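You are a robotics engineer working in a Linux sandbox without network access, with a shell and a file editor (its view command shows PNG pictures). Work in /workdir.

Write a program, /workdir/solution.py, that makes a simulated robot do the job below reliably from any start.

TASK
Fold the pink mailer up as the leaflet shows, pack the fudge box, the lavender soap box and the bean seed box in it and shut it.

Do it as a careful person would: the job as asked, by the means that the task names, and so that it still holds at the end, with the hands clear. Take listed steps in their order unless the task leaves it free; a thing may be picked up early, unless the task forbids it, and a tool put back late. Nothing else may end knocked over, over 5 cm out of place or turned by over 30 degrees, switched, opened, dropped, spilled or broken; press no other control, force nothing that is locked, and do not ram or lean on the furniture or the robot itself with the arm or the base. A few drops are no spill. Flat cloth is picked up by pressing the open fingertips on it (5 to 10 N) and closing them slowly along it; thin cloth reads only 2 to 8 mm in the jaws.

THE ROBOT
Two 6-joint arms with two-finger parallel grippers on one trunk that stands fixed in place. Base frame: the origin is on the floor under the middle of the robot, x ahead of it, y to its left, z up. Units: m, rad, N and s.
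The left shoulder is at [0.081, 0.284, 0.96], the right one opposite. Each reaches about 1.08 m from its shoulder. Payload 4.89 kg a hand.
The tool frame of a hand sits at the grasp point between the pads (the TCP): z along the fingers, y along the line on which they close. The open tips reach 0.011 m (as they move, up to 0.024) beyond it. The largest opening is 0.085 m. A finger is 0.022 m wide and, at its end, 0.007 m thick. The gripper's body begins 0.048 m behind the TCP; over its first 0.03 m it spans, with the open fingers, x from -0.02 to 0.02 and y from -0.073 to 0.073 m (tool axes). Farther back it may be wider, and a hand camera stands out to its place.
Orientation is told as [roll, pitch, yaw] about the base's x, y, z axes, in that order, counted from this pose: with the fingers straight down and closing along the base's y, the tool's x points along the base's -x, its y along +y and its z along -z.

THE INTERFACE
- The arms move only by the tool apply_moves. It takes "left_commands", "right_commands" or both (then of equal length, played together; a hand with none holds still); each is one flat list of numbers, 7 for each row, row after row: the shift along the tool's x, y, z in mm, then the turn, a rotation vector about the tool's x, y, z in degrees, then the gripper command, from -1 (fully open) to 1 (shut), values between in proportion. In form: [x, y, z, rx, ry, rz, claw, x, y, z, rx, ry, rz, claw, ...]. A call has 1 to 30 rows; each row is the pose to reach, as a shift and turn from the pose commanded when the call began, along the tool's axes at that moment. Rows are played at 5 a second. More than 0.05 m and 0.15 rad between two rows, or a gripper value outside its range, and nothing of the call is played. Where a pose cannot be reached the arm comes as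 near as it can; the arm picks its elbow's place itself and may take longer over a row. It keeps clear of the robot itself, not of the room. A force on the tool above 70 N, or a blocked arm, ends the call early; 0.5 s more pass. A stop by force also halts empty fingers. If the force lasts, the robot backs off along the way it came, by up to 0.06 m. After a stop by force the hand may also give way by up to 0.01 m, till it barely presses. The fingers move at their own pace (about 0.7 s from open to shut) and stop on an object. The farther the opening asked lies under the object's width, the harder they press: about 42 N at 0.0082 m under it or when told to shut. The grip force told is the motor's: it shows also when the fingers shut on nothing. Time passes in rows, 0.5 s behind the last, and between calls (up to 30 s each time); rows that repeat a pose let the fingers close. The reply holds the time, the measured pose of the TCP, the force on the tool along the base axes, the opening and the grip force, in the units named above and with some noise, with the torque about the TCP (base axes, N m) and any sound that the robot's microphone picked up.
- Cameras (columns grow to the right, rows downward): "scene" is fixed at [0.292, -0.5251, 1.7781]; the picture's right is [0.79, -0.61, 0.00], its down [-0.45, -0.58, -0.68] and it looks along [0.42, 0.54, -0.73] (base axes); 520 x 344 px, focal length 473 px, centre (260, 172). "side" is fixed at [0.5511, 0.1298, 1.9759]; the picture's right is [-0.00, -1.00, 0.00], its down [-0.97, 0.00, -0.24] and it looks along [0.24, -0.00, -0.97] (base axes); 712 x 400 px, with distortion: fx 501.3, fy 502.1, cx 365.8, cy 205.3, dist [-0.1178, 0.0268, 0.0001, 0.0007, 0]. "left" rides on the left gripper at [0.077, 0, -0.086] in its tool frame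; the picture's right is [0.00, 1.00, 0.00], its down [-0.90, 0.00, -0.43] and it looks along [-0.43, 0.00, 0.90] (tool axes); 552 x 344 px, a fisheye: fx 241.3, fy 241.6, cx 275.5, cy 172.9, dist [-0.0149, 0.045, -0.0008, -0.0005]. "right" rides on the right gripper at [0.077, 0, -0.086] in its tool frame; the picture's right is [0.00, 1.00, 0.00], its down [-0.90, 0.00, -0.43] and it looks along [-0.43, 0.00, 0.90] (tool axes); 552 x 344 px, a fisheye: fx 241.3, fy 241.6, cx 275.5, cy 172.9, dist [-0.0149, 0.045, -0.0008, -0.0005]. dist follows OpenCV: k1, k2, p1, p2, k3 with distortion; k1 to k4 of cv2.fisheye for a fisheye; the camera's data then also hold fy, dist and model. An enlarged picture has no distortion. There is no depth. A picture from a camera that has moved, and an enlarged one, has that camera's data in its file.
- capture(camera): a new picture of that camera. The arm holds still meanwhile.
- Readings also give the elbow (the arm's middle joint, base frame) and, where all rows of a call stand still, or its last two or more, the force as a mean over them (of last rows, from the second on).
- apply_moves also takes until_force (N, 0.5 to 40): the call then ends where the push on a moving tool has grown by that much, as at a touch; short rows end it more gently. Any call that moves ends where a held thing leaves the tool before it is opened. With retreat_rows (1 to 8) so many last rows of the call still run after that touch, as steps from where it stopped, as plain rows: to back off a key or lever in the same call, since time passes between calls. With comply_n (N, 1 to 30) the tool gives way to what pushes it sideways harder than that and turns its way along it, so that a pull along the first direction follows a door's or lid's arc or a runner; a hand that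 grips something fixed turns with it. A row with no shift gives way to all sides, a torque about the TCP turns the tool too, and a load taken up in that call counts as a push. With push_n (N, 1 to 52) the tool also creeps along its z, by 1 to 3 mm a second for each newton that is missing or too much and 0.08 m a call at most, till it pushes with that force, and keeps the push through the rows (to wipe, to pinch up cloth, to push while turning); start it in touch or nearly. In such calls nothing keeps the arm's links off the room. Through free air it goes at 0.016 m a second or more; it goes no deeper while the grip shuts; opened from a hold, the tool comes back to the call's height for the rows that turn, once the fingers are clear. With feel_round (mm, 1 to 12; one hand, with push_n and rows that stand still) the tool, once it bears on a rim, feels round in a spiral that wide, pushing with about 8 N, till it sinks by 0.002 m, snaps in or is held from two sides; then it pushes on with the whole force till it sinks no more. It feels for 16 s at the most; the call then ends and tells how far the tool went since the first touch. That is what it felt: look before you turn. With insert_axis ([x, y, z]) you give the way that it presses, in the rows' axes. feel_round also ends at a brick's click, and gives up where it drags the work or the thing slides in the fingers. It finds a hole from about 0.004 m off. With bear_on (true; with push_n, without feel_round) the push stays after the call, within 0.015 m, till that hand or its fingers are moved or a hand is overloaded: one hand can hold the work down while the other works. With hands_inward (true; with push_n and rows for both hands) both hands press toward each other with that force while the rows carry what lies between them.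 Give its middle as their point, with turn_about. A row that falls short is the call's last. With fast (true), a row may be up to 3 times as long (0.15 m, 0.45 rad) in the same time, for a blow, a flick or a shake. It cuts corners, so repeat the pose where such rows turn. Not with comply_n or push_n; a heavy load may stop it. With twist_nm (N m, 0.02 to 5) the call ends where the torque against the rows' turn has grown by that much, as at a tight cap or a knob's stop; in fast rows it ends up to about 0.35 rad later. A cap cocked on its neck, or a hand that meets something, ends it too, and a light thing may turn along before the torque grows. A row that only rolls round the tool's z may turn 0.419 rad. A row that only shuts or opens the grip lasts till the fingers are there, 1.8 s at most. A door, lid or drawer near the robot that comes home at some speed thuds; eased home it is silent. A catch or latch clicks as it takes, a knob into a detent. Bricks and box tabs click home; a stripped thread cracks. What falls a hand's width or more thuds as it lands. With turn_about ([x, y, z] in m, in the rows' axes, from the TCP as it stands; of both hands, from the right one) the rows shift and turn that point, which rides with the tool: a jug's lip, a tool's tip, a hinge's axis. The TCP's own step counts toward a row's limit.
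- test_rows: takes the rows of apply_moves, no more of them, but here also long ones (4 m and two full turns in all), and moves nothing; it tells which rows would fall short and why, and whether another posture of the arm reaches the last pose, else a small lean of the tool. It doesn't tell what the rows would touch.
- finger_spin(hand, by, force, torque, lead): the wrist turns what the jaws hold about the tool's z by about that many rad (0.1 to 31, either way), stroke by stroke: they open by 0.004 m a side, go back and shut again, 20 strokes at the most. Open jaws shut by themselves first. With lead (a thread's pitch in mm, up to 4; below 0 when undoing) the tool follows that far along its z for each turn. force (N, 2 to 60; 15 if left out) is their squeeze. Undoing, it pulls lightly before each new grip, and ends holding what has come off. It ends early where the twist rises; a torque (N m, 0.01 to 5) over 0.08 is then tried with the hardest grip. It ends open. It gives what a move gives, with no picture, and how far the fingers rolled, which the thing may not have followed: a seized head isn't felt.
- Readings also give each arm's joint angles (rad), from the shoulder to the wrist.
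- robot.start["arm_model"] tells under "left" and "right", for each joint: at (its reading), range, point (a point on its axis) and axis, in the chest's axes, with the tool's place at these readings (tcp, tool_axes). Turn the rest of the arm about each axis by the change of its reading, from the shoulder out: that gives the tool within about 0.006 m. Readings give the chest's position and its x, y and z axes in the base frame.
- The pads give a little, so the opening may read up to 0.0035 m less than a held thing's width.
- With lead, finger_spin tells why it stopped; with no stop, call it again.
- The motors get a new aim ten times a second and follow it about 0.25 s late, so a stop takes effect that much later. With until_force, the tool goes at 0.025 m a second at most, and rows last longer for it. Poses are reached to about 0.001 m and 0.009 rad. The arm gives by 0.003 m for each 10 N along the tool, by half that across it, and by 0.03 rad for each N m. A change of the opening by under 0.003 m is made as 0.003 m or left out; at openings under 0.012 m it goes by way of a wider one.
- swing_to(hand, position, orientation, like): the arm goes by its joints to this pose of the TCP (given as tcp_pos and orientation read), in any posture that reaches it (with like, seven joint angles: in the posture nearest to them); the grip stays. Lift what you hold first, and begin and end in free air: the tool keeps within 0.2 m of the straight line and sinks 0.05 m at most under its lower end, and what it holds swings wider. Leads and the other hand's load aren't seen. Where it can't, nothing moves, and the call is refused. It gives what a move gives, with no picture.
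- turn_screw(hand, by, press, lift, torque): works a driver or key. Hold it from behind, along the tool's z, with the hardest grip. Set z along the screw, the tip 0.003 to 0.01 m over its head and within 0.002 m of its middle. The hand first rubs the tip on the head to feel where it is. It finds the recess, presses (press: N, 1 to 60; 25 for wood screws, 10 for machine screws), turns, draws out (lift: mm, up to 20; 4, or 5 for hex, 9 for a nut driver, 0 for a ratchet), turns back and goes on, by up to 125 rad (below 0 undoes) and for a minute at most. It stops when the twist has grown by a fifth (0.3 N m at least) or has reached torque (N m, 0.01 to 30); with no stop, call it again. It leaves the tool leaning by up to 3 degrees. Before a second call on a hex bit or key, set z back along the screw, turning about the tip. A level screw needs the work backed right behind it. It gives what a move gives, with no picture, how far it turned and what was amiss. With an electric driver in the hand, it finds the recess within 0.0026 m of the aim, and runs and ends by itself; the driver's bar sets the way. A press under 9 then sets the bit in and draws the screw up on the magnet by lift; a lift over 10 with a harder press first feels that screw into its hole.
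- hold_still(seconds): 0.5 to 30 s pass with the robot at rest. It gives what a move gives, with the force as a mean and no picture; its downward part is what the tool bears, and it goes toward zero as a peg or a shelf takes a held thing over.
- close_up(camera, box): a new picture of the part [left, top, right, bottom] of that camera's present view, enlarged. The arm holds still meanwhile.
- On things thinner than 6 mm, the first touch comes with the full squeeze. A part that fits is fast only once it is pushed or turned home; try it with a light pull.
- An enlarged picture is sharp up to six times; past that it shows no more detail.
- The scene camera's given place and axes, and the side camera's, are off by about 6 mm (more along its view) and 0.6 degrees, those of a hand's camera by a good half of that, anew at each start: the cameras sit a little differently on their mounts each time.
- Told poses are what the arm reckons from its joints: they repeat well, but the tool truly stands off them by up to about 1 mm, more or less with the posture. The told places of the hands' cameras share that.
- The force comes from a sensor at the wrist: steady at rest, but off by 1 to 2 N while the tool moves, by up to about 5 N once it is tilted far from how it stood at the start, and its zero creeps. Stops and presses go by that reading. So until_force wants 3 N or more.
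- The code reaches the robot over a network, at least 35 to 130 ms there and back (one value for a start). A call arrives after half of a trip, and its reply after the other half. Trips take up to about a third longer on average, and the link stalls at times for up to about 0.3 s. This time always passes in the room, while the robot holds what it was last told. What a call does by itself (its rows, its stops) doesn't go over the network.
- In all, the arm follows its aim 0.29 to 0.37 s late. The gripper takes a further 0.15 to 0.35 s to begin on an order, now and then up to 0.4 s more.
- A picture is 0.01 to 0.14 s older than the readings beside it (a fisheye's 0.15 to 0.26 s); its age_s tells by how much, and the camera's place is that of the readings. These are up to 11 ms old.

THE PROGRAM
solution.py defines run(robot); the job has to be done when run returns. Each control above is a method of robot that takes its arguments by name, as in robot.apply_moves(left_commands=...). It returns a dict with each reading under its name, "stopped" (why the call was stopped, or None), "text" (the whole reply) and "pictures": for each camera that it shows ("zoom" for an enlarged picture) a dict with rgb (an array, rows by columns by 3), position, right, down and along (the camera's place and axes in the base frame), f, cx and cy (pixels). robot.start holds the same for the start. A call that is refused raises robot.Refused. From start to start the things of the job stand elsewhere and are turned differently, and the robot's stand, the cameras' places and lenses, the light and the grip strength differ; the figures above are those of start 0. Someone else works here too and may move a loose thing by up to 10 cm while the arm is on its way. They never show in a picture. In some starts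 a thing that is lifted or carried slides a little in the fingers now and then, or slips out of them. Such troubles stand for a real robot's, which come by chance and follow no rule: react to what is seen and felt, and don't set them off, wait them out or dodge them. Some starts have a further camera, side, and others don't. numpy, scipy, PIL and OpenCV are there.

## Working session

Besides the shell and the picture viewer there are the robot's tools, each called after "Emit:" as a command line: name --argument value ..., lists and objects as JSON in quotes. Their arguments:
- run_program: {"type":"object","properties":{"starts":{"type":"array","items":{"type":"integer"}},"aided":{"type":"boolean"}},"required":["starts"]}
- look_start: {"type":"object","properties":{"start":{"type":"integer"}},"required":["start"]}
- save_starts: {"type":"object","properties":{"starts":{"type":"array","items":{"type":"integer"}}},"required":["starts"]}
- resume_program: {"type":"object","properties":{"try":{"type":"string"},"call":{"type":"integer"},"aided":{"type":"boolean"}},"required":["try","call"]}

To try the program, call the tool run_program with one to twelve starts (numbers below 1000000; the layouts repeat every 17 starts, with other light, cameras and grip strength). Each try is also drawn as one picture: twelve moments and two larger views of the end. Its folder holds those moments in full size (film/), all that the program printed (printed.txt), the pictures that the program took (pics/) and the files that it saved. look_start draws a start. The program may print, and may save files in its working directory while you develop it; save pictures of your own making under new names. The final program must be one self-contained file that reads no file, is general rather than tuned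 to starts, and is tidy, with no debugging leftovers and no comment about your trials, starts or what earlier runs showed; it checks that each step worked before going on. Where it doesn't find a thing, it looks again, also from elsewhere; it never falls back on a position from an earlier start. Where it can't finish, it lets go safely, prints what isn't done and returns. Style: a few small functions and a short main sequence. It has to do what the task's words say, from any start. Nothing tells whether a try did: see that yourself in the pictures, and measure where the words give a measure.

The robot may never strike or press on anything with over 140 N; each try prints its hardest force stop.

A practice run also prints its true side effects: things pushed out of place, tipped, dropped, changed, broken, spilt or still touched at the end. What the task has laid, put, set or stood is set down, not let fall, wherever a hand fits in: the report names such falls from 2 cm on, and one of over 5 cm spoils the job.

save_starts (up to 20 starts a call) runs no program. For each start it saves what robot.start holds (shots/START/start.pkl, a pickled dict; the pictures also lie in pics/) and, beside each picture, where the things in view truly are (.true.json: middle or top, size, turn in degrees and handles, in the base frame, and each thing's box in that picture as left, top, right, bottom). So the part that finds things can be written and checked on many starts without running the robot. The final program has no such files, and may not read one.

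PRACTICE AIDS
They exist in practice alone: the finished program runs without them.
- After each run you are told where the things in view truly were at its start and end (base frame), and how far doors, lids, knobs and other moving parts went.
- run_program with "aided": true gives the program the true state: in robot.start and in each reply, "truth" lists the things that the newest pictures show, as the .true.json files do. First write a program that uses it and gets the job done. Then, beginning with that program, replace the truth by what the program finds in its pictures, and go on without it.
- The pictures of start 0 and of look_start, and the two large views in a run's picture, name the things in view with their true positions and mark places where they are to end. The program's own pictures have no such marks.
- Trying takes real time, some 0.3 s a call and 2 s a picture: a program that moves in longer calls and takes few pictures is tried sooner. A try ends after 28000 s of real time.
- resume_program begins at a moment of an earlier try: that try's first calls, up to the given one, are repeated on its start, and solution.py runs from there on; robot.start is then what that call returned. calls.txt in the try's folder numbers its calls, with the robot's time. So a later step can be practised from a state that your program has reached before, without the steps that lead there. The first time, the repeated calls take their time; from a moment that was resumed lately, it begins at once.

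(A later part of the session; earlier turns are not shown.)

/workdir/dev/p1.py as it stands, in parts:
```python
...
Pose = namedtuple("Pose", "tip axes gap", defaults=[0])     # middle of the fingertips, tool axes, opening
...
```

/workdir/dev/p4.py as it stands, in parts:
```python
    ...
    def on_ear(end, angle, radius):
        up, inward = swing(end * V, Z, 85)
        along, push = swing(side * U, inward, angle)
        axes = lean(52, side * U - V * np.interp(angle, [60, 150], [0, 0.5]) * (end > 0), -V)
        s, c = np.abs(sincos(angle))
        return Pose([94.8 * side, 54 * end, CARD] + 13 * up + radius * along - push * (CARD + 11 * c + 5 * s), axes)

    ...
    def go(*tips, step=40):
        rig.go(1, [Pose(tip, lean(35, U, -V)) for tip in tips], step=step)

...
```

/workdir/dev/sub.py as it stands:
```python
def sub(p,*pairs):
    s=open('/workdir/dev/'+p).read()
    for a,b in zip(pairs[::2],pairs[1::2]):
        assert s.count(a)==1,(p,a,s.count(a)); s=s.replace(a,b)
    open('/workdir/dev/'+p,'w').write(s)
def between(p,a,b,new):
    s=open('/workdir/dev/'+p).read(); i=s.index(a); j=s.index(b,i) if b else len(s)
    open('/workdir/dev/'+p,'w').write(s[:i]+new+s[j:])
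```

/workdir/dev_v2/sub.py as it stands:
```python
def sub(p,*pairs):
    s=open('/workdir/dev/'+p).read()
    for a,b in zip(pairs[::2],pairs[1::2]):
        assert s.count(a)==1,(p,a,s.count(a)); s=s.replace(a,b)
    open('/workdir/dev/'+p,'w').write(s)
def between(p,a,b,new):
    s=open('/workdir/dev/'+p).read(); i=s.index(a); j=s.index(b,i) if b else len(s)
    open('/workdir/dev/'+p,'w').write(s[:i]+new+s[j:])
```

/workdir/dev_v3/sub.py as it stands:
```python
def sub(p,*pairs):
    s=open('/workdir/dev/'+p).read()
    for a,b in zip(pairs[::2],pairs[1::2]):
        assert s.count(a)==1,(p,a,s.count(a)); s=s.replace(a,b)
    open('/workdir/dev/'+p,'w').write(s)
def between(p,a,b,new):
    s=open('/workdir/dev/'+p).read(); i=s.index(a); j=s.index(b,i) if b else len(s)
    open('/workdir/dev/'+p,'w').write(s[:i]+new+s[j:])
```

```bash
cd /workdir; cat dev/p3.py; cat dev/p2c.py
```

```text
# ---------------------------------------------------------------- the table and the small boxes

SHOULDER = np.array([420, 60])          # the right arm's upright axis
REACH = 905                             # how far from it the wrist may go
SIDE_SPOTS = np.array([(u, v) for u in range(280, 461, 20) for v in range(690, 931, 20)])

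Grip = namedtuple("Grip", "side frame tilt width")      # the jaws close along the frame's U


def in_reach(side, point):
    return np.linalg.norm(point[:2] - SHOULDER * [side, 1]) < REACH


def room(spots, points):
    return cdist(np.atleast_2d(spots)[:, :2], np.array(points)[:, :2]).min(axis=1)


def rims(rig, but=None):
    """Points on the outlines of the small boxes."""
    return np.vstack([placed(rig.items[item.name], item.shape.points) for item in ITEMS if item is not but])


def feel(rig, side, start, end, frame=ORIGIN):
    """Feels along a line with the shut fingers; gives where their tip met something, or None."""
    start = np.array(start, float)
    rig.go(side, [Pose(start + 70 * Z, UPRIGHT), Pose(start, UPRIGHT)], frame=frame)
    missed = rig.go(side, [Pose(end, UPRIGHT)], frame=frame, step=4, until_force=4)
    tip = rig.pose(side, frame, measured=True).tip
    rig.go(side, [Pose(start, UPRIGHT), Pose(start + 110 * Z, UPRIGHT)], frame=frame)
    return None if missed else tip


def feel_table(rig):
    """Measures the height of the table top and the place of its front edge, away from all things."""
    things = np.vstack([placed(rig.box, BLANK.points), rig.box, rims(rig)])
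    tops = []
    for side in HAND:
        spots = SIDE_SPOTS * [side, 1]
        u, v = spots[np.argmax(room(spots, things) - 0.2 * spots[:, 1])]
        tops.append(feel(rig, side, (u, v, 30), (u, v, -40)))
    u = max(range(-440, -200, 40), key=lambda u: room((u, 560), things))
    edge = feel(rig, -1, (u, 500, -12), (u, 690, -12))
    require(all(tip is not None for tip in (*tops, edge)), "the table was not felt")
    rig.floor[2] += np.mean(tops, axis=0)[2] + 0.3
    rig.edge = edge[1] + 11


def choose_grip(rig, side, item):
    """The grip on a small box that has room for the fingers and leans least; across its width if that will do."""
    place = rig.items[item.name]
    bearing = np.degrees(np.arctan2(side * SHOULDER[0] - place[0], place[1] - SHOULDER[1]))
    grips = []
    for quarter, width in enumerate((item.width, item.length)):
        frame = (*place[:2], bearing + wrap(place[2] + 90 * quarter - bearing, 180))
        cramped = room(placed(frame, np.outer([-1, 1], U) * (width / 2 + 12)), rims(rig, item)).min() < 13
        grips += [((cramped, tilt + quarter), Grip(side, frame, tilt, width)) for tilt in range(0, 40, 4)
                  if in_reach(side, placed(frame, -260 * sincos(tilt)[0] * V))]
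    require(grips, f"the {item.name} is out of reach")
    return min(grips)[1]


def holding(grip, place, height, gap):
    """The pose, in the table's frame, of a grip on a small box whose bottom is at a height."""
    axes = yaw(place[2]) @ lean(grip.tilt, -V, -V)
    return Pose(placed(place, (height + 6 + 8 * sincos(grip.tilt)[0]) * Z), axes, grip.width + gap)


def carry(rig, grip, route):
    """Takes a small box through the (place, height) pairs of a route and sets it down at the last.
    Tells whether it got there in the fingers."""
    def go(place, height, gap, rows=1, **options):
        return rig.go(grip.side, [holding(grip, place, height, gap)] * rows, frame=ORIGIN, **options)

    def held():
        return abs(rig.opening(grip.side) - grip.width + 1.5) < 4.5

    go(grip.frame, 70, 11)
    go(grip.frame, 22, 11)
    done = go(grip.frame, 0, 11, step=6, until_force=7) and go(grip.frame, 0, -10, rows=5) and held()
    if done:
        way = [holding(grip, *stop, -10) for stop in [(grip.frame, route[0][1]), *route[:-1]]]
        done = rig.go(grip.side, way, frame=ORIGIN, step=25, turn=6, carrying=True) and held()
        if done:
            go(*route[-1], -10, step=6, until_force=6, carrying=True)
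            done = held()
        rig.go(grip.side, [rig.pose(grip.side)._replace(gap=grip.width + 6)] * 4, frame=ORIGIN)
    rig.rise([grip.side], 110)
    return done


def make_room(rig, item, swept):
    """Moves a small box aside if it lies near the swept points or cannot be taken upright across its width.
    Gives the grip that takes it from where it then lies."""
    for _ in range(8):
        grip = choose_grip(rig, find_item(rig, item), item)
        if grip.tilt == 0 and grip.width == item.width and room(grip.frame, swept) > 100:
            return grip
        spots = np.array([spot for spot in SIDE_SPOTS * [grip.side, 1] if in_reach(grip.side, spot + [0, 30])])
        free = np.minimum(room(spots, swept) - 115, room(spots, rims(rig, item)) - 70)
        goal = (*spots[np.argmax(10 * np.minimum(free, 0) - room(spots, [grip.frame]))], grip.frame[2])
        if carry(rig, grip, [(goal, 30), (goal, 0)]):
            rig.items[item.name] = np.array(goal)
    raise Unfinished(f"the {item.name} could not be moved out of the way")


# ---------------------------------------------------------------- bringing the blank to the table's edge

def notch(side, u, v, *normals):
    """A corner cut into the blank's outline: its point and the ways that its two edges face."""
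    return np.array([side * u, v, 0]), np.array([unit([side * a, b, 0]) for a, b in normals])


FRONT_NOTCH, BACK_NOTCH, WING_NOTCH, TUCK_NOTCH = [
    {s: notch(s, *corner) for s in HAND} for corner in
    [(143.7, -55, (1, 0), (0, -1)), (143.7, 55, (1, 0), (0, 1)),
     (105.1, 121, (0.5, 0.87), (0.77, -0.64)), (86.8, 213.3, (1, 0), (0.33, 0.94))]]
CAGES = [*[(FRONT_NOTCH[s], far[-s]) for far in (BACK_NOTCH, TUCK_NOTCH) for s in HAND],
         (WING_NOTCH[1], WING_NOTCH[-1])]
MIDDLE = -15        # u of the place where the mailer is folded
OVER_EDGE = 28      # how far behind the table's edge the middle of its base then lies
SET_BACK = 50       # how much further back it is packed
DEPTH = 385         # how far behind the edge the blank may be swung, short of the leaflet


def fingers_in(notches, place, play):
    """Where two upright fingers stand in two notches of the blank, by side."""
    tips = []
    for corner, normals in notches:
        normals = placed((0, 0, place[2]), normals)[:, :2]
        tips.append(placed(place, corner) + [*np.linalg.solve(normals, abs(normals) @ [6.5, 11] + play), -2.8])
    return dict(zip((-1, 1), sorted(tips, key=lambda tip: tip[0])))


def swing_route(rig):
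    """Places that take the blank to the middle of the table and turn it square."""
    def station(turn):
        outline = placed((0, 0, turn), BLANK.points)
        return np.array([MIDDLE + 50 * sincos(turn)[0], rig.edge + DEPTH - outline[:, 1].max(), turn])

    first = station(rig.box[2])
    corner = [rig.box[0], first[1], first[2]]
    turns = np.linspace(first[2], 0, int(abs(first[2]) / 3) + 2)
    return [*np.linspace(rig.box, corner, 5), *np.linspace(corner, first, 5)[1:-1], *map(station, turns)]


def cage_range(rig, notches, route):
    """How many places of a route two fingers in a pair of notches can take the blank through: they have to
    stay apart and in reach, and must not run up against the table's edge."""
    stands = [fingers_in(notches, place, 4) for place in route]
    for count, (last, tips) in enumerate(zip(stands[:1] + stands, stands)):
        if tips[1][0] - tips[-1][0] < 150 or any(
                not in_reach(s, tips[s] - 10 * V) or last[s][1] < rig.edge - 4 < tips[s][1] for s in HAND):
            return count
    return len(route)


def slide(rig, notches, route, play):
    """Sets two fingers down in notches of the blank and takes it along a route between them."""
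    def move(places, play, height=0, **options):
        stands = [fingers_in(notches, place, play) for place in places]
        return rig.move({s: [Pose(tips[s] + height * Z, UPRIGHT) for tips in stands] for s in HAND}, ORIGIN, **options)

    move(route[:1], 5, 110)
    move(route[:1], 5, 24)
    if move(route[:1], 5, 4, step=6, until_force=6):
        move(route[:1], 5, step=3)
        move([route[0], *route], play, step=10)
        move(route[-1:], 5)
    rig.rise(HAND, 110)


def bring_to_edge(rig):
    """Turns the blank square and pushes it until its front hangs over the table's edge."""
    goal = np.array([MIDDLE, rig.edge + OVER_EDGE, 0])
    for _ in range(12):
        off = rig.box - goal
        if abs(off[0]) < 30 and abs(off[1]) < 3 and abs(off[2]) < 1:
            return
        if abs(off[0]) < 25 and 0 < off[1] < 120 and abs(off[2]) < 6:
            notches, route, play = (BACK_NOTCH[1], BACK_NOTCH[-1]), [rig.box, goal + off[0] * U], [2, 0]
        else:
            route, play = swing_route(rig), 2.5
            notches = max(CAGES, key=lambda notches: cage_range(rig, notches, route))
            route = route[:cage_range(rig, notches, route)]
            require(route, "the mailer is out of reach")
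        slide(rig, notches, route, np.array(play))
        rig.box = route[-1]
        find_mailer(rig, BLANK)
    raise Unfinished("the mailer could not be brought to the table's edge")


# ---------------------------------------------------------------- finding things

TABLE = ((-600, 540), (600, 1120))      # where things are looked for
STANDS = [(170, 800, 18, 0, 560), (70, 780, 20, 65, 520), (170, 760, 12, -15, 400), (360, 820, 18, 15, 440),
          *[(u, v, 22, 0, 260) for u in (280, 440) for v in (700, 880)]]    # u, v, tilt, roll, distance
HALF_TURN = np.arange(-90, 90, 10)
SEEN = 0.55                             # share of an outline that has to be found


def gaze(point, axes, distance):
    """The pose from which a hand's camera sees a point well clear of the shut fingers."""
    return Pose(point - axes @ [77 - 0.17 * distance, 0, distance - 112], axes)


def look(rig, poses, frame):
    rig.move({side: [pose] for side, pose in poses.items()}, frame)
    rig.wait(0.5)
    return [View(rig, side, rig.robot.capture(camera=HAND[side])["pictures"][HAND[side]]) for side in poses]


def look_from(rig, u, v, tilt, roll, distance, frame=ORIGIN):
    """Pictures of (u, v) with the right hand and of its mirror image with the left."""
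    poses = {s: gaze(np.array([s * u, v, 0]), yaw(s * roll) @ lean(tilt, -V, -V), distance) for s in HAND}
    return look(rig, poses, frame)


def spot(rig, views, thing, turns, area):
    """The place of a shape in the views, or None."""
    place = refine(rig, views, thing, search(views, thing, turns, area))
    return place if agreement(views, thing, place) > SEEN else None


def sightings(rig, thing, turns):
    """Looks over the table from one stand after another and yields each place where a shape is seen."""
    for stand in STANDS:
        rig.rise(HAND, 260)
        if (place := spot(rig, look_from(rig, *stand), thing, turns, TABLE)) is not None:
            yield place


def find_everything(rig):
    """Finds the blank and the small boxes, and sets the cameras' mounts right by the blank's outline."""
    def find(thing, name, turns):
        place = spot(rig, views[-2:], thing, turns, TABLE)
        place = next(sightings(rig, thing, turns), None) if place is None else place
        require(place is not None, f"the {name} is not to be seen")
        return place

    rig.rise(HAND, 260)
    views = [view for stand in STANDS[2::-1] for view in look_from(rig, *stand)]
    rig.box = refine(rig, views, BLANK, find(BLANK, "mailer", range(0, 360, 4)), calibrate=True)
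    rig.items = {item.name: find(item.shape, item.name, HALF_TURN) for item in ITEMS}


def find_mailer(rig, thing):
    """Measures the mailer's place from both sides, where it was last known to be or wherever it is now."""
    for place in chain([rig.box], sightings(rig, thing, rig.box[2] + np.arange(-88, 89, 4))):
        rig.rise(HAND, 200)
        views = look_from(rig, *((140, 10, 12) if thing is BLANK else (105, 55, 0)), 30, 380, (*place[:2], 0))
        found = spot(rig, views, thing, place[2] + np.arange(-8, 9, 2), (place[:2] - 20, place[:2] + 20))
        if found is not None:
            rig.box = found
            return views
    raise Unfinished("the mailer is not to be seen")


def sticks_out(rig, view, point):
    """Whether card is seen at a point of the mailer (u counts toward the camera's side) and not further out."""
    points = point + np.array([[(u * np.sign(point[0]), v, 0) for v in (-3, 0, 3)] for u in (0, 40)])
    near, far = view.read(MAROON, view.pixels(placed(rig.box, points * [view.side, 1, 1])))[0]
    return np.max(near - far) > 24


def find_item(rig, item):
    """Takes a close look at a small box where it was last seen, or wherever it is now; gives the hand that looked."""
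    for place in chain([rig.items[item.name]], sightings(rig, item.shape, HALF_TURN)):
        side = 1 if place[0] > rig.box[0] else -1
        for _ in range(2):
            rig.rise([side], 110)
            views = look(rig, {side: gaze(ITEM_HEIGHT * Z, lean(22, -V, -V), 230)}, (*place[:2], 0))
            found = spot(rig, views, item.shape, HALF_TURN, (place[:2] - 130, place[:2] + 130))
            if found is None:
                break
            if np.linalg.norm(found[:2] - place[:2]) < 45:
                rig.items[item.name] = found
                return side
            place = found
    raise Unfinished(f"the {item.name} is not to be seen")
```

View /workdir/runs/053_start111/film.png

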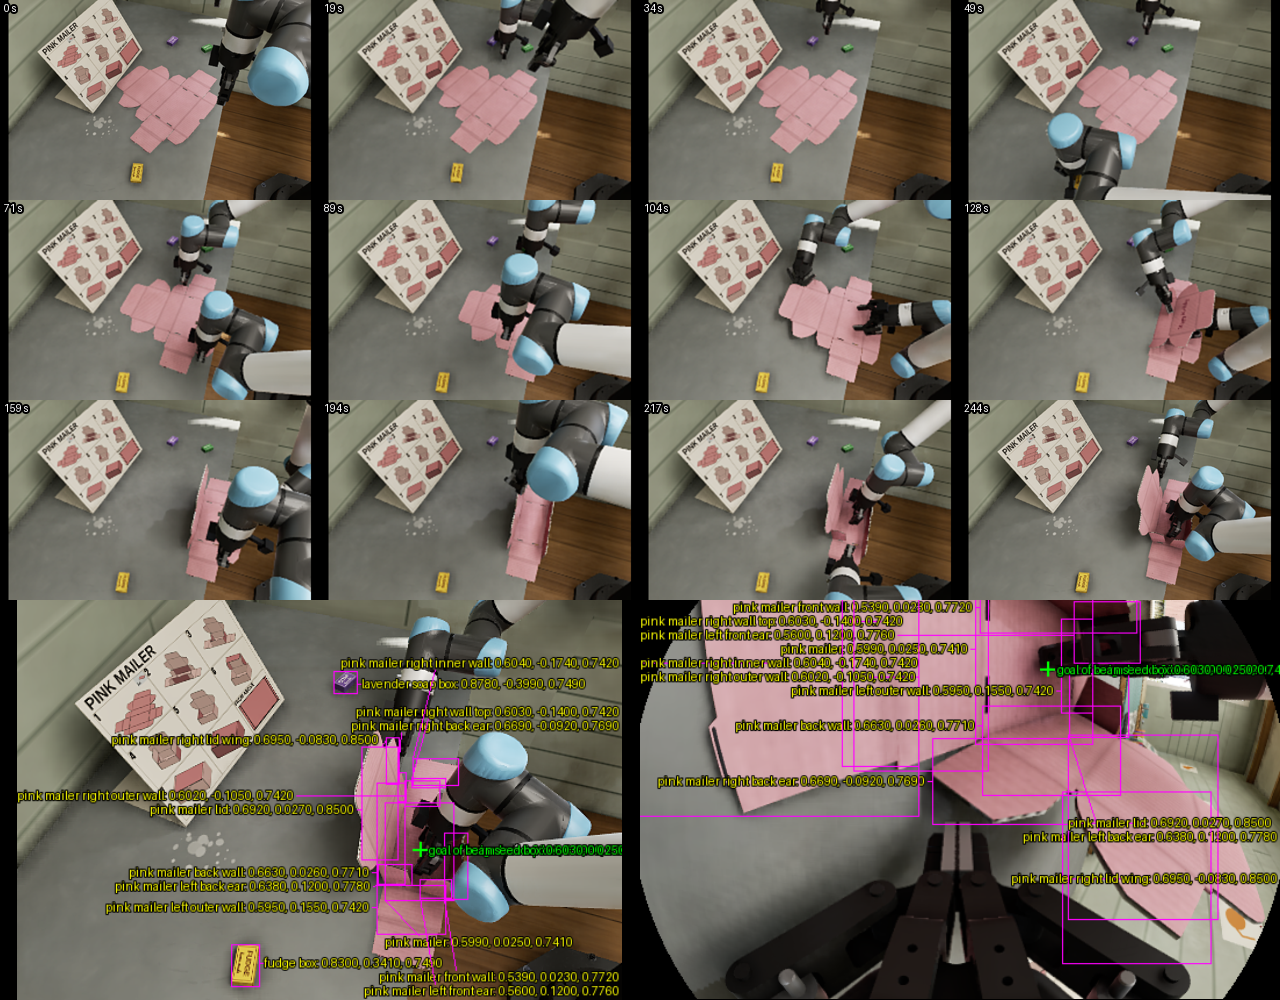

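```bash
cd /workdir; cat dev/p2b.py; cat dev/sm; cat dev/rs; cat dev/res; cat dev/_res.py; ls runs | tail -30; diff dev/p4.py dev_v3/p4.py | head -60
```

```text
# ---------------------------------------------------------------- the things

FRONT = [(12, -116.3), (94.7, -116.3), (94.7, -114.3), (119.7, -112), (143.7, -98.3), (143.7, -60.5)]
FLAP = [(146, -55), (161, -55), (161, -51), (168.2, -51), (227.8, -48.2), (228.5, 0),
        (227.8, 48.2), (168.2, 51), (161, 51), (161, 55), (146, 55)]
BACK = [(143.7, 60.5), (143.7, 98.3), (119.7, 112), (108, 113)]
LID = [(108, 127.7), (114.3, 132.3), (139.7, 163), (139.7, 194.7), (87.2, 213.3)]
TUCK = [(82, 224), (82, 255), (76, 270), (60, 277), (0, 277)]
BLANK = shape(PINK, *[(2 * CARD, on_side(s, line)) for s in HAND for line in (FRONT, FLAP, BACK, LID, TUCK)])
FLAPS = shape(PINK, *[(2 * CARD, on_side(s, FLAP)) for s in HAND], spacing=3)
TRAY = shape(MAROON, (66, [(-99.7, 50), (-99.7, -53)]), (64, [(-94, -56.7), (94, -56.7)]),
             (66, [(99.7, -53), (99.7, 50)]), spacing=3)

Item = namedtuple("Item", "name length width shape")
ITEM_HEIGHT = 18
ITEMS = [Item(name, length, width, shape(colour, (ITEM_HEIGHT, rectangle(width / 2, length / 2)), spacing=3))
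         for name, colour, length, width in
         [("fudge box", YELLOW, 60, 34), ("lavender soap box", PURPLE, 56, 34), ("bean seed box", GREEN, 52, 32)]]
#!/usr/bin/env python3
"""sm <run number>: one summary line per start"""
import re,glob,sys
for f in sorted(glob.glob(f'/workdir/runs/{sys.argv[1]}_*/log.txt'),key=lambda f:int(f.split('start')[1].split('/')[0])):
    L=open(f).read().split('\n'); calls=[l for l in L if l.startswith('#') and ' t=' in l]
    see=[l for l in L if 'SEE' in l]
    odd=[]
    for l in see[4:]:
        a=float(re.search(r'agree ([\d.]+)',l).group(1)); m=re.search(r'err \[(.*)\]',l)
        e=max(abs(float(x)) for x in m.group(1).split()) if m else 0
        if a<0.72 or e>2.6: odd.append(f"{l.split()[1].split(':')[0][:9]}/{l.split()[2][:4]}:{a:.2f},{e:.0f}")
    n=lambda k:sum(l.startswith('STATE '+k+' ') for l in L)
    print(f.split('/')[3][4:],re.search(r't=\d+',calls[-1]).group(0),'slides',n('slide'),'steps',n('raise_back_wall'),n('raise_front_wall'),n('fold_ears'),n('fold_wings'),n('lower_lid'),'draw',n('draw'),
      'slips',sum('carry' in l and 'LEFT' in l for l in L),' '.join(re.findall(r'\b(?:L|TF)=-?\d+',calls[-1])),' '.join(odd),*[l[:90] for l in L if l.startswith('PRINT')])
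#!/usr/bin/env python3
"""rs <run numbers>: how the side walls rolled"""
import re,glob,sys
for r in sys.argv[1:]:
  for f in sorted(glob.glob(f'/workdir/runs/{r}*/log.txt')):
    L=[l for l in open(f).read().split('\n') if l.startswith('#') and ' t=' in l]
    out=f.split('/')[3]
    for S,h in (('R','r'),('L','l')):
        idx=[i for i,l in enumerate(L) if 'roll_side' in l.split()[1].split('<')[0] and f'| {h} [' in l and re.search(S+r'OW=(8|9)',l) and (S=='R' or 'RIW' in l)]
        if S=='L': idx=[i for i in idx if re.search(r'LOW=(8|9)',L[i])]
        if not idx: continue
        i=idx[0]; g=lambda l,k:(re.findall(r'\b'+k+r'=(-?\d+)',l) or ['0'])[0]
        rows=[l for l in L[i:i+5] if 'STOP' not in l][:4]
        box=re.search(r'box\[(.*?)\]',L[i]).group(1).split()
        out+=f" | {S} du={float(box[0]):+.1f} dv={float(box[1]):+.1f} BW={g(L[i-1],'BW')},{g(rows[1],'BW')} FW={g(L[i-1],'FW')},{g(rows[1],'FW')} WT="+','.join(g(l,S+'WT') for l in rows)+' IW='+','.join(g(l,S+'IW') for l in rows)
    print(out)
#!/usr/bin/env python3
# res <run folder> <call> "<statements>"  -> solution.py that goes on from there
import sys,subprocess
run,call,body=sys.argv[1:4]
L=[l.split(' ',3) for l in open(f'/workdir/runs/{run}/log.txt') if l.startswith('STATE')]
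st=[l for l in L if l[2]==call][0][3].strip()
open('/workdir/dev/_res.py','w').write(f'def run(robot):\n    rig = restore(robot, {st}); COUNT[0] = {call}\n    try:\n'+''.join('        '+x+'\n' for x in body.split('\n'))+'    except Unfinished as e: print("STOPPED", e)\n')
subprocess.run(['/workdir/dev/all','dbg.py','_res.py'])
def run(robot):
    rig = restore(robot, {"floor": [0.0, 0.0, 739.7832676782459], "edge": 569.903036655764, "box": [-14.935633484003192, 596.2317181005404, 0.6395381357858412], "mount": [[-2.0071986417946928, -1.5360366475520184, 0.899554651495111, -0.3483213756379732, 0.08573703131022331, -0.03415560227762677], [2.8937081210279465, 1.7791029587867264, -0.24259868764709736, 0.1565146649790246, 0.2863548840648146, 0.19025804809444002]], "items": {"fudge box": [-339.42210715002386, 828.5360006863331, -76.46825517283321], "lavender soap box": [399.70079130605797, 876.0613542093007, 73.25999239042841], "bean seed box": [399.08342948957477, 699.8227017515383, 50.43938064951155]}, "aim": [[[568.8008042578186, -215.38489309961062, 934.0000484335453], [[-0.9999377050095323, -0.011161814380713904, 3.0241637932622235e-17], [-0.011161814380713722, 0.999937705009532, 5.263009195995158e-17], [1.2299676103425665e-18, -6.06874816106113e-17, -0.9999999999999999]], 0.0], [[563.6663696426903, 244.58645120477422, 934.0000484335453], [[-0.9999377050095327, -0.011161814380713817, -1.389750339076194e-17], [-0.011161814380713913, 0.9999377050095325, 1.1021315690948672e-17], [-6.1551356732775666e-18, -1.663503245861988e-17, -1.0000000000000002]], 0.0]]}); COUNT[0] = 96
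    try:
        make_sure(rig, fold_ears, FLAPS, [(128, 60, 27), (128, -63, 35)], 'ears')
        hold_down(rig, -1, -100, -8, 70, UPRIGHT)
        raise_side(rig, 1)
        roll_side(rig, 1)
    except Unfinished as e: print("STOPPED", e)
045_start47
045_start59
045_start63
045_start66
045_start71
045_start77
045_start80
045_start88
045_start92
046_start63
047_start102
047_start103
047_start104
047_start105
047_start106
047_start107
047_start108
047_start109
047_start110
047_start111
047_start112
047_start113
048_start105
048_start110
048_start111
049_start105
050_start105
051_start110
052_start110
053_start111
5d4
< # Points on the shut fingers, in the tool's axes from their tip.
8c7
<                      [(19.5, 13.5), (13.5, np.interp(z, [39, 47, 88], [13.5, 29, 63]))])])
---
>                      [(19.5, 13.5), (13.5, np.interp(z, [39, 47, 88], [13.5, 29, 63]))])])     # the shut fingers, from their tip
45d43
<     require(thing is TRAY or abs(rig.box[1] - rig.edge - OVER_EDGE) < 12, "the mailer has left the table's edge")
75,76c73
<         finger = 11 * along[2] + max(25 * push[2], -8 * push[2])
<         return Pose([62, 54, CARD] + 195 * along - push * (CARD + finger), flat)
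---
>         return Pose([62, 54, CARD] + 195 * along - push * (CARD + 11 * along[2] + max(25 * push[2], -8 * push[2])), flat)
119c116
<     for end, farthest in ((1, 170), (-1, 157)):
---
>     for end in (1, -1):
121c118
<         fold(rig, side, [on_ear(end, a, max(38, 41 - a / 23)) for a in (*range(0, 141, 20), farthest)], 3,
---
>         fold(rig, side, [on_ear(end, a, max(38, 41 - a / 23)) for a in (*range(0, 141, 20), 155)], 3,
183c180
<         rig.go(side, [astride(*pair) for pair in ((9, 26), (9, 22), (10, 18), (11, 14), (12, 10), *[(12, 6)] * 3)])
---
>         rig.go(side, [astride(*pair) for pair in ((9, 26), (9, 22), (10, 18), (11, 14), (12, 10), (12, 6), (12, 6), (12, 6))])
```

```bash
cd /workdir/dev; python3 - <<'E'
from sub import *
sub('p4.py','''    for end, farthest in ((1, 170), (-1, 157)):
        rig.go(side, [Pose([168 * side, 88 * end, 80], outside), on_ear(end, -30, 42)])''','''    for end, farthest in ((1, 166), (-1, 155)):
        rig.go(side, [Pose([168 * side, 100 * end, 80], outside), on_ear(end, -45, 50)])''')
E
cd ..; dev/res 048_start111 96 "make_sure(rig, fold_ears, FLAPS, [(128, 60, 27), (128, -63, 35)], 'ears')
hold_down(rig, -1, -100, -8, 70, UPRIGHT)
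raise_side(rig, 1)
roll_side(rig, 1)
stand_by(rig, -1)
raise_side(rig, -1)
roll_side(rig, -1)"; dev/rs 045 048; dev/lg 048_start111 "ear|straight|_side" 200 | head -70
```

```text
045_start36 | R du=-0.1 dv=+2.8 BW=84,84 FW=87,87 WT=70,90,92,71 IW=12,36,67,109 | L du=-1.1 dv=+3.8 BW=88,88 FW=88,88 WT=70,100,99,71 IW=11,23,58,109
045_start42 | R du=+1.0 dv=+3.5 BW=83,83 FW=86,85 WT=71,84,89,71 IW=11,42,69,109 | L du=-0.0 dv=+2.5 BW=88,88 FW=88,88 WT=70,100,99,71 IW=11,24,59,109
045_start43 | R du=-0.0 dv=+2.8 BW=84,84 FW=85,85 WT=69,88,91,70 IW=11,36,67,110 | L du=-1.0 dv=+3.8 BW=88,88 FW=88,88 WT=71,99,99,71 IW=11,26,59,109
045_start47 | R du=+0.9 dv=+5.7 BW=84,84 FW=85,85 WT=70,88,91,70 IW=11,37,69,110 | L du=-0.1 dv=+8.7 BW=88,88 FW=88,88 WT=71,100,99,74 IW=11,23,58,106
045_start59 | R du=+0.2 dv=+2.2 BW=84,84 FW=85,85 WT=69,88,91,70 IW=11,36,66,110 | L du=-0.8 dv=+3.2 BW=88,88 FW=88,88 WT=70,100,99,71 IW=11,23,58,109
045_start63 | R du=-0.5 dv=+3.5 BW=84,84 FW=85,85 WT=71,89,91,71 IW=11,36,66,109 | L du=-0.5 dv=+3.5 BW=88,88 FW=88,88 WT=72,100,99,72 IW=11,24,59,108
045_start66 | R du=+0.3 dv=+3.6 BW=83,83 FW=85,85 WT=69,86,90,71 IW=11,39,68,109 | L du=-0.7 dv=+5.6 BW=88,88 FW=88,88 WT=70,99,99,72 IW=11,24,59,108
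045_start71 | R du=-0.4 dv=+2.3 BW=84,84 FW=86,86 WT=72,90,92,71 IW=11,39,67,109 | L du=-0.4 dv=+3.3 BW=88,88 FW=88,88 WT=69,100,99,70 IW=12,23,58,110
045_start77 | R du=-0.2 dv=+2.7 BW=84,84 FW=85,85 WT=69,85,90,71 IW=12,40,69,109 | L du=-0.2 dv=+3.7 BW=88,88 FW=88,88 WT=70,100,99,71 IW=11,24,60,109
045_start80 | R du=+0.8 dv=+2.5 BW=83,83 FW=85,85 WT=66,72,80,70 IW=13,55,79,110 | L du=+0.8 dv=+3.5 BW=88,88 FW=88,88 WT=72,100,99,71 IW=11,25,59,109
045_start88 | R du=+0.1 dv=+4.0 BW=83,83 FW=85,85 WT=70,85,90,71 IW=11,40,68,109 | L du=+0.1 dv=+6.0 BW=88,88 FW=88,88 WT=71,100,99,71 IW=11,25,60,109
045_start92 | R du=+0.4 dv=+2.7 BW=85,85 FW=86,86 WT=71,92,94,71 IW=11,31,64,109 | L du=+0.4 dv=+4.7 BW=88,88 FW=88,88 WT=69,100,99,72 IW=11,23,58,108
048_start105 | R du=-1.5 dv=+3.2 BW=84,84 FW=85,85 WT=70,87,90,70 IW=12,39,69,110 | L du=-1.5 dv=+4.2 BW=88,88 FW=88,88 WT=71,99,99,70 IW=11,25,58,110
048_start110 | R du=+0.6 dv=+1.9 BW=82,82 FW=85,85 WT=63,69,70,68 IW=16,58,88,112
048_start111 | R du=-0.4 dv=+5.8 BW=82,82 FW=85,85 WT=63,68,71,69 IW=17,60,88,111
== runs/048_start111
#97 hold_down:684<fold_ear_pair t=200 | r [27.9 4.2 11.9] F[-0.3 0.3 0.] op69.9 | box[-1.1 1.8 0.4] LFE=-5 FW=85 RBE=-12 RFE=-5 BW=86 LBE=-12
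#98 hold_down:685<fold_ear_pair t=202 | r [27.5 5.3 4.] F[0.7 -4.9 28.6] op73.1 | box[-1.1 1.8 0.4] LFE=-5 FW=85 RBE=-12 RFE=-5 BW=86 LBE=-12
#99 fold_ear_pair:767<fold_ears t=205 | l [-123.7 87.2 12.3] F[1.1 -0.9 -1.1] | r [27.5 5.4 4.1] F[0.2 -4.9 28.6] op73.1 | box[-1.1 1.8 0.4] LFE=-5 FW=85 RBE=-12 RFE=-5 BW=86 LBE=-12
#100 fold:707<fold_ear_pair t=211 | l [-66.5 27.5 17.2] F[0.4 -1.8 -0.9] | r [27.5 5.6 4.] F[0.2 -4. 28.3] op73.1 | box[-1.1 2.8 0.4] LFE=-5 FW=85 RBE=-12 RFE=-5 BW=79 LBE=144
#101 fold:708<fold_ear_pair t=214 | r [27.5 5.7 4.] F[0.5 -3.8 28.4] op73.1 | box[-1.1 2.8 0.4] LFE=-5 FW=85 RBE=-12 RFE=-5 BW=79 LBE=144
#102 fold:709<fold_ear_pair t=216 | l [-122.1 22.2 17.1] F[1.6 -0.9 -1.3] | r [27.5 5.7 4.] F[0.7 -3.8 28.3] op73.1 | box[-1.1 2.8 0.4] LFE=-5 FW=85 RBE=-12 RFE=-5 BW=79 LBE=83
#103 fold_ear_pair:770<fold_ears t=217 | l [-170. 0.6 80.5] F[1.2 -0.4 -1.7] | r [27.5 5.8 4.1] F[1. -3.3 28.] op73.1 | box[-1.1 2.8 0.4] LFE=-5 FW=85 RBE=-12 RFE=-5 BW=79 LBE=83
#104 fold_ear_pair:767<fold_ears t=219 | l [-123.9 -87.6 11.5] F[0.7 -0.7 -1.1] | r [27.5 5.8 4.] F[0.2 -3.7 28.9] op73.1 | box[-1.1 2.8 0.4] LFE=-5 FW=85 RBE=-12 RFE=-5 BW=79 LBE=83
#105 fold:707<fold_ear_pair t=224 | l [-66. -26.8 17.2] F[0. 0.2 -1.3] | r [27.2 5.7 3.9] F[0.4 -3.1 28.3] op73.1 | box[-1.1 2.8 0.4] LFE=155 FW=79 RBE=-12 RFE=-5 BW=79 LBE=83
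#106 fold:708<fold_ear_pair t=227 | r [27.2 5.8 3.9] F[0.5 -3.1 28.2] op73.1 | box[-1.1 2.8 0.4] LFE=154 FW=79 RBE=-12 RFE=-5 BW=79 LBE=83
#107 fold:709<fold_ear_pair t=229 | l [-122.4 -21.5 17.5] F[1.6 -0.3 -1.3] | r [27.2 5.8 3.9] F[0.9 -2.9 28.5] op73.1 | box[-1.1 2.8 0.4] FW=79 RBE=-12 RFE=-5 BW=79 LBE=83
#108 fold_ear_pair:770<fold_ears t=230 | l [-170.3 0.2 80.6] F[1.7 -0.9 -1.7] | r [27.2 5.8 3.9] F[1.2 -2.8 28.3] op73.1 | box[-1.1 2.8 0.4] FW=79 RBE=-12 RFE=-5 BW=79 LBE=83
#111 stand_by:680<fold_ear_pair t=236 | l [-230.1 -30.9 170.8] F[0.5 0.5 -0.1] | r [230.2 -30.7 170.4] F[-0.6 0.5 -0.4] | box[-1.1 2.8 0.4] FW=79 RBE=-12 RFE=-5 BW=79 LBE=83
#112 hold_down:684<fold_ear_pair t=238 | l [-27.7 4.5 11.8] F[0.8 -0.3 0.5] op69.9 | box[-1.1 2.8 0.4] FW=79 RBE=-12 RFE=-5 BW=79 LBE=83
#113 hold_down:685<fold_ear_pair t=240 | l [-27.2 4.7 4.5] F[-0.4 -5.1 29.7] op72.8 | box[-1.1 2.8 0.4] FW=79 RBE=-12 RFE=-5 BW=79 LBE=83
#114 fold_ear_pair:767<fold_ears t=243 | l [-27.2 4.8 4.5] F[-0.2 -5.1 30.] op72.8 | r [123.8 87.1 11.4] F[-0.1 -0.5 0.7] | box[-1.1 2.8 0.4] FW=79 RBE=-12 RFE=-5 BW=79 LBE=83
#115 fold:707<fold_ear_pair t=248 | l [-27.1 5. 4.6] F[-0.3 -4.6 28.5] op72.8 | r [66.1 26.2 18.7] F[0.1 -1. 0.3] | box[-1.1 2.8 0.4] FW=79 RBE=140 RFE=-5 BW=78 LBE=83
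#116 fold:708<fold_ear_pair t=251 | l [-27.2 5.1 4.6] F[-0.7 -4. 28.6] op72.8 | box[-1.1 2.8 0.4] FW=79 RBE=141 RFE=-5 BW=78 LBE=83
#117 fold:709<fold_ear_pair t=253 | l [-27.1 5.2 4.6] F[-0.9 -3.9 28.9] op72.8 | r [122.2 21.2 17.7] F[-0.3 -0.9 0.4] | box[-1.1 2.8 0.4] FW=79 RBE=80 RFE=-5 BW=78 LBE=83
#118 fold_ear_pair:770<fold_ears t=255 | l [-26.9 5.2 4.6] F[-1.6 -2.5 28.8] op73.1 | r [169.6 -0.2 80.6] F[-0.4 -0.5 0.3] | box[-1.1 2.8 0.4] FW=79 RBE=80 RFE=-5 BW=78 LBE=83
#119 fold_ear_pair:767<fold_ears t=257 | l [-27.1 5.3 4.6] F[-0.9 -2.5 28.3] op73.1 | r [124.5 -88.1 12.7] F[-0.4 -0.4 1.] | box[-1.1 2.8 0.4] FW=79 RBE=80 RFE=-5 BW=78 LBE=83
#120 fold:707<fold_ear_pair t=261 | l [-27.2 5.3 4.4] F[-1.3 -2.1 28.] op72.8 | r [66.1 -27.6 17.4] F[0.5 0.6 0.9] | box[-0.1 3.8 0.4] FW=79 RBE=80 RFE=155 BW=78 LBE=83
#121 fold:708<fold_ear_pair t=265 | l [-27.2 5.3 4.4] F[-1.3 -1.9 28.] op72.8 | box[-0.1 3.8 0.4] FW=78 RBE=80 RFE=155 BW=78 LBE=83
#122 fold:709<fold_ear_pair t=267 | l [-27.2 5.3 4.4] F[-1.7 -2.1 28.4] op73.1 | r [122.2 -22.3 17.9] F[-0.4 -0.5 0.4] | box[-0.1 3.8 0.4] FW=78 RBE=80 BW=78 LBE=83
#123 fold_ear_pair:770<fold_ears t=269 | l [-27.2 5.3 4.4] F[-1.2 -2.1 28.] op72.8 | r [169.8 -0.2 80.2] F[-0.8 -0.5 -0.1] | box[-0.1 3.8 0.4] FW=78 RBE=80 BW=78 LBE=83
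#126 stand_by:680<fold_ear_pair t=274 | l [-230.3 -30.4 169.8] F[1. 0.2 -0.2] | r [229.9 -31.1 170.9] F[-0.5 0.1 -0.1] | box[-0.1 3.8 0.4] FW=78 RBE=80 BW=78 LBE=83
#127 hold_down:684<straighten_walls t=277 | l [-28.2 4.3 12.2] F[0.6 0.3 0.6] op70.8 | box[-0.1 3.8 0.4] FW=78 RBE=80 BW=78 LBE=83
#128 hold_down:685<straighten_walls t=279 | l [-27.3 4.4 4.4] F[-2. -5.9 29.5] op73.7 | box[-0.1 3.8 0.4] LFE=86 FW=78 RBE=80 BW=78 LBE=83
#129 straighten_walls:780<fold_ears t=283 | l [-27.4 4.6 4.4] F[-1.3 -5.2 29.] op73.7 | r [59.5 91. 204.6] F[0. 0. 0.6] | box[-0.1 3.8 0.4] LFE=86 FW=78 RBE=80 BW=84 LBE=83
#130 straighten_walls:781<fold_ears t=285 | l [-27.4 4.6 4.4] F[-1.6 -4.6 28.5] op73.7 | r [59.8 37.3 204.4] F[-0.3 1.4 0.7] | box[-0.1 3.8 0.4] LFE=86 FW=78 RBE=80 BW=93 L=9 LBE=83
#131 straighten_walls:782<fold_ears t=289 | l [-27.5 4.8 4.4] F[-1.4 -4.8 29.] op73.7 | r [80.8 -89. 47.7] F[-0.3 -0.4 0.4] | box[-0.1 3.8 0.4] LFE=86 FW=78 RBE=80 BW=87 LBE=83
#132 straighten_walls:783<fold_ears t=291 | l [-27.4 4.9 4.4] F[-1.3 -4.3 29.1] op73.7 | r [80.6 -60.6 47.5] F[0.6 -3.2 -0.2] | box[-0.1 3.8 0.4] LFE=86 FW=92 RBE=80 BW=87 LBE=83
#133 straighten_walls:784<fold_ears t=293 | l [-27.4 4.9 4.4] F[-1.9 -4.1 28.8] op73.7 | r [150.9 -94.3 79.6] F[-0.1 0.2 -0.1] | box[-0.1 3.8 0.4] LFE=86 FW=85 RBE=80 BW=87 LBE=83
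#136 stand_by:680<straighten_walls t=298 | l [-230. -30.7 169.9] F[1.3 -0.3 -0.1] | r [229.8 -30.8 170.1] F[-0.5 0.3 -0.5] | box[-0.1 3.8 0.4] LFE=86 FW=85 RBE=80 BW=87 LBE=83
#145 raise_side:807<fold_tray t=311 | l [-99.5 -8.7 2.4] F[-0.4 -7.2 29.1] op73.7 | r [200.6 -40.8 -30.1] F[-1.6 -1. -0.7] | box[-0.4 2.8 0.3] LFE=86 FW=85 RBE=80 BW=87 LBE=83
#146 fold:707<raise_side t=315 | l [-99.7 -7.3 2.1] F[0.3 -2.6 27.2] op73.1 | r [123.4 -41.5 105.3] F[-0.5 -2.6 -1.9] | box[-0.4 5.8 1.3] LFE=86 FW=85 RIW=4 RWT=5 RBE=80 ROW=77 BW=82 LBE=83
#147 fold:708<raise_side t=317 | l [-99.7 -7.3 2.1] F[0. -3. 27.1] op73.1 | box[-0.4 5.8 1.3] LFE=86 FW=85 RIW=4 RWT=5 RBE=80 ROW=77 BW=82 LBE=83
#148 fold:709<raise_side t=320 | l [-99.8 -7.3 2.1] F[-0.1 -2.6 26.9] op73.1 | r [239.8 -90.8 60.9] F[-1.6 -0.8 -0.7] | box[-0.4 5.8 1.3] LFE=86 FW=85 RBE=80 ROW=77 BW=82 LBE=83
#149 raise_side:810<fold_tray t=323 | l [-99.6 -7.2 2.1] F[1.2 -2.5 26.8] op73.1 | r [205.8 -0.7 38.1] F[0.1 0.3 0.7] | box[-0.4 5.8 1.3] LFE=86 FW=85 RBE=80 ROW=37 BW=82 LBE=83
#150 raise_side:811<fold_tray t=328 | l [-99.5 -7.1 2.1] F[-0.4 -3.2 26.4] op73.1 | r [113.2 -1.1 113.2] F[0.2 0.6 0.] | box[-0.4 5.8 1.3] LFE=86 FW=85 RIW=4 RWT=5 RBE=80 ROW=85 BW=82 LBE=83
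#151 roll_side:825<fold_tray t=331 | l [-99.5 -7.1 2.1] F[-0.3 -3.1 26.1] op73.1 | r [85.1 -0.5 75.7] F[-1.3 1.2 2.2] op60.9 | box[-0.4 5.8 1.3] LFE=86 FW=85 RIW=17 RWT=63 ROW=90 BW=82 LBE=83
#152 roll_side:826<fold_tray t=334 | l [-99.8 -6.9 3.] F[0.6 -0.8 4.9] op69.6 | r [78.1 -0.2 40.5] F[0. 1. 0.3] op41.5 STOP row 9 (right hand): LEFT | box[-0.4 5.8 1.3] LFE=86 FW=85 RIW=60 RWT=68 ROW=
#153 roll_side:826<fold_tray t=336 | l [-99.5 -6.9 2.1] F[-0.2 -5.4 32.] op73.9 | r [78.1 -0.1 40.5] F[0.4 -0.9 1.2] op41.5 | box[-0.4 5.8 1.3] LFE=86 FW=85 RIW=60 RWT=68 ROW=90 BW=82 LBE=83
#154 roll_side:829<fold_tray t=338 | l [-99.5 -6.8 2.2] F[-0.7 -5.2 31.8] op73.7 | r [85.4 -0.1 9.4] F[-1.1 0.8 1.1] op31.6 | box[-0.4 5.8 1.3] LFE=86 FW=85 RIW=88 RWT=71 ROW=90 BW=82 LBE=83
#155 roll_side:830<fold_tray t=342 | l [-99.5 -6.7 2.2] F[-0.4 -4.8 31.7] op73.7 | r [94.6 -0.3 11.6] F[-2.3 -1.8 -1.6] op9.6 | box[-0.4 5.8 1.3] LFE=86 FW=85 RIW=111 RWT=69 ROW=90 BW=82 LBE=83
#156 roll_side:833<fold_tray t=343 | l [-99.6 -6.7 2.1] F[-0.3 -4.4 31.] op73.1 | r [94.6 -0.2 11.5] F[1.5 -3.3 16.3] op9.6 | box[-0.4 5.8 1.3] LFE=86 FW=85 RIW=111 RWT=69 ROW=90 BW=82 LBE=83
#157 roll_side:833<fold_tray t=344 | l [-99.6 -6.7 2.1] F[-0.3 -3.8 31.1] op73.1 | r [94.6 0.5 8.6] F[1.5 -3. 19.6] op9.6 | box[-0.4 5.8 1.3] LFE=86 FW=85 RIW=110 RWT=70 ROW=90 BW=82 LBE=83
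#158 roll_side:833<fold_tray t=345 | l [-99.6 -6.7 2.1] F[-0.3 -3.8 31.1] op73.1 | r [94.7 1.3 3.] F[0.8 -1.4 20.1] op9.6 | box[-0.4 5.8 1.3] LFE=86 FW=85 RIW=109 RWT=71 ROW=90 BW=82 LBE=83
#159 roll_side:833<fold_tray t=346 | l [-99.6 -6.7 2.1] F[-0.6 -3.6 30.5] op73.1 | r [94.4 1.3 2.1] F[1.7 -3.8 27.1] op9.6 | box[-0.4 5.8 1.3] LFE=86 FW=85 RIW=108 RWT=72 ROW=90 BW=82 LBE=83
#160 roll_side:835<fold_tray t=348 | l [-99.5 -6.6 2.] F[-0.9 -4.8 31.6] op73.1 | r [94.4 1.3 2.1] F[-1. 2.3 5.1] op9.6 | box[-0.4 5.8 1.3] LFE=86 FW=85 RIW=108 RWT=72 ROW=90 BW=82 LBE=83
#161 roll_side:838<fold_tray t=349 | l [-99.5 -6.6 2.2] F[-0.5 -4.8 32.] op73.7 | r [85.1 0.3 4.1] F[0. 0.1 -0.3] op31.3 | box[-0.4 4.8 0.3] LFE=86 FW=85 RIW=108 RWT=70 ROW=90 BW=82 LBE=83
#162 roll_side:829<fold_tray t=352 | l [-99.5 -6.5 2.2] F[-0.4 -4.3 31.5] op73.7 | r [84.9 -0.2 9.6] F[-0.4 0.8 0.9] op31.6 | box[-0.4 4.8 0.3] LFE=86 FW=85 RIW=98 RWT=61 ROW=89 BW=82 LBE=83
#163 roll_side:830<fold_tray t=355 | l [-99.4 -6.4 2.2] F[-0.5 -4.1 31.4] op73.7 | r [94.5 -0. 11.6] F[0. -1.1 -3.2] op9.6 | box[-0.4 5.8 0.3] LFE=86 FW=85 RIW=116 RWT=64 ROW=90 BW=82 LBE=83
#164 roll_side:833<fold_tray t=357 | l [-99.5 -6.4 2.] F[-0.7 -3.2 30.8] op73.1 | r [94.7 0. 10.8] F[1.4 -2.6 13.6] op9.6 | box[-0.4 5.8 0.3] LFE=86 FW=85 RIW=115 RWT=64 ROW=90 BW=82 LBE=83
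#165 roll_side:833<fold_tray t=358 | l [-99.5 -6.4 2.] F[-0.6 -3.4 30.6] op73.1 | r [94.6 0.9 7.6] F[2.5 -3.2 18.5] op9.6 | box[-0.4 5.8 0.3] LFE=86 FW=85 RIW=114 RWT=66 ROW=90 BW=82 LBE=83
#166 roll_side:833<fold_tray t=359 | l [-99.6 -6.4 2.] F[-0.2 -3.1 31.] op73.1 | r [94.9 1.5 2.6] F[2.4 -1.1 19.2] op9.6 | box[-0.4 5.8 0.3] LFE=86 FW=85 RIW=113 RWT=67 ROW=90 BW=82 LBE=83
#167 roll_side:833<fold_tray t=360 | l [-99.6 -6.4 2.1] F[-0.6 -2.5 30.3] op73.1 | r [94.8 1.5 2.2] F[3.4 -3.7 28.] op9.6 | box[-0.4 5.8 0.3] LFE=86 FW=85 RIW=112 RWT=68 ROW=90 BW=82 LBE=83
#168 roll_side:835<fold_tray t=361 | l [-99.5 -6.3 2.4] F[-0.5 -3.8 31.3] op73.7 | r [94.9 1.5 2.2] F[0.2 2.5 5.5] op9.6 | box[-0.4 5.8 0.3] LFE=86 FW=85 RIW=112 RWT=68 ROW=90 BW=82 LBE=83
#169 roll_side:838<fold_tray t=363 | l [-99.5 -6.3 2.4] F[-0.5 -3.7 31.3] op73.7 | r [85.1 0.1 4.2] F[0.7 1. 0.1] op31.6 | box[-0.4 4.8 0.3] LFE=86 FW=85 RIW=100 RWT=59 ROW=90 BW=82 LBE=83
#170 roll_side:829<fold_tray t=366 | l [-99.5 -6.3 2.3] F[-0.9 -3.6 30.9] op73.7 | r [85.5 -0.1 9.4] F[-0.2 0.5 1.] op30.7 | box[-0.4 4.8 0.3] LFE=86 FW=85 RIW=101 RWT=59 ROW=89 BW=82 LBE=83
#171 roll_side:830<fold_tray t=368 | l [-99.5 -6.1 2.3] F[-0.3 -3.4 31.1] op73.7 | r [94.6 -0.1 10.9] F[0.5 -0.9 -0.5] op9.6 | box[-0.4 4.8 0.3] LFE=86 FW=85 RIW=117 RWT=63 ROW=90 BW=82 LBE=83
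#172 roll_side:833<fold_tray t=370 | l [-99.6 -6.1 2.1] F[-0.2 -2.5 30.5] op73.1 | r [94.7 0.2 10.2] F[1.4 -2.7 13.2] op9.6 | box[-0.4 5.8 0.3] LFE=86 FW=85 RIW=116 RWT=63 ROW=90 BW=82 LBE=83
#173 roll_side:833<fold_tray t=371 | l [-99.6 -6.1 2.1] F[-0.6 -2.4 30.3] op73.1 | r [94.6 1.2 5.7] F[1.6 -1.8 14.4] op9.6 | box[-0.4 5.8 0.3] LFE=86 FW=85 RIW=115 RWT=64 ROW=90 BW=82 LBE=83
#174 roll_side:833<fold_tray t=372 | l [-99.6 -6.1 2.2] F[-0.5 -2.2 30.3] op73.1 | r [94.9 1.3 2.4] F[2. -1.7 18.4] op9.6 | box[-0.4 5.8 0.3] LFE=86 FW=85 RIW=114 RWT=65 ROW=90 BW=82 LBE=83
#175 roll_side:833<fold_tray t=373 | l [-99.6 -6.1 2.2] F[-0.7 -1.7 30.1] op73.1 | r [94.9 1.3 2.2] F[3.4 -4.6 28.1] op9.6 | box[-0.4 5.8 0.3] LFE=86 FW=85 RIW=114 RWT=66 ROW=90 BW=82 LBE=83
#176 roll_side:835<fold_tray t=375 | l [-99.5 -6.1 2.3] F[-0.8 -3.2 30.7] op73.7 | r [94.9 1.4 2.2] F[0.3 1.5 5.1] op9.6 | box[-0.4 5.8 0.3] LFE=86 FW=85 RIW=114 RWT=66 ROW=90 BW=82 LBE=83
#177 roll_side:838<fold_tray t=376 | l [-99.5 -6.1 2.3] F[-0.8 -3. 31.] op73.7 | r [85.1 -0.3 4.4] F[0.2 1.1 0.1] op31.6 | box[-0.4 4.8 0.3] LFE=86 FW=85 RIW=100 RWT=59 ROW=90 BW=82 LBE=83
```

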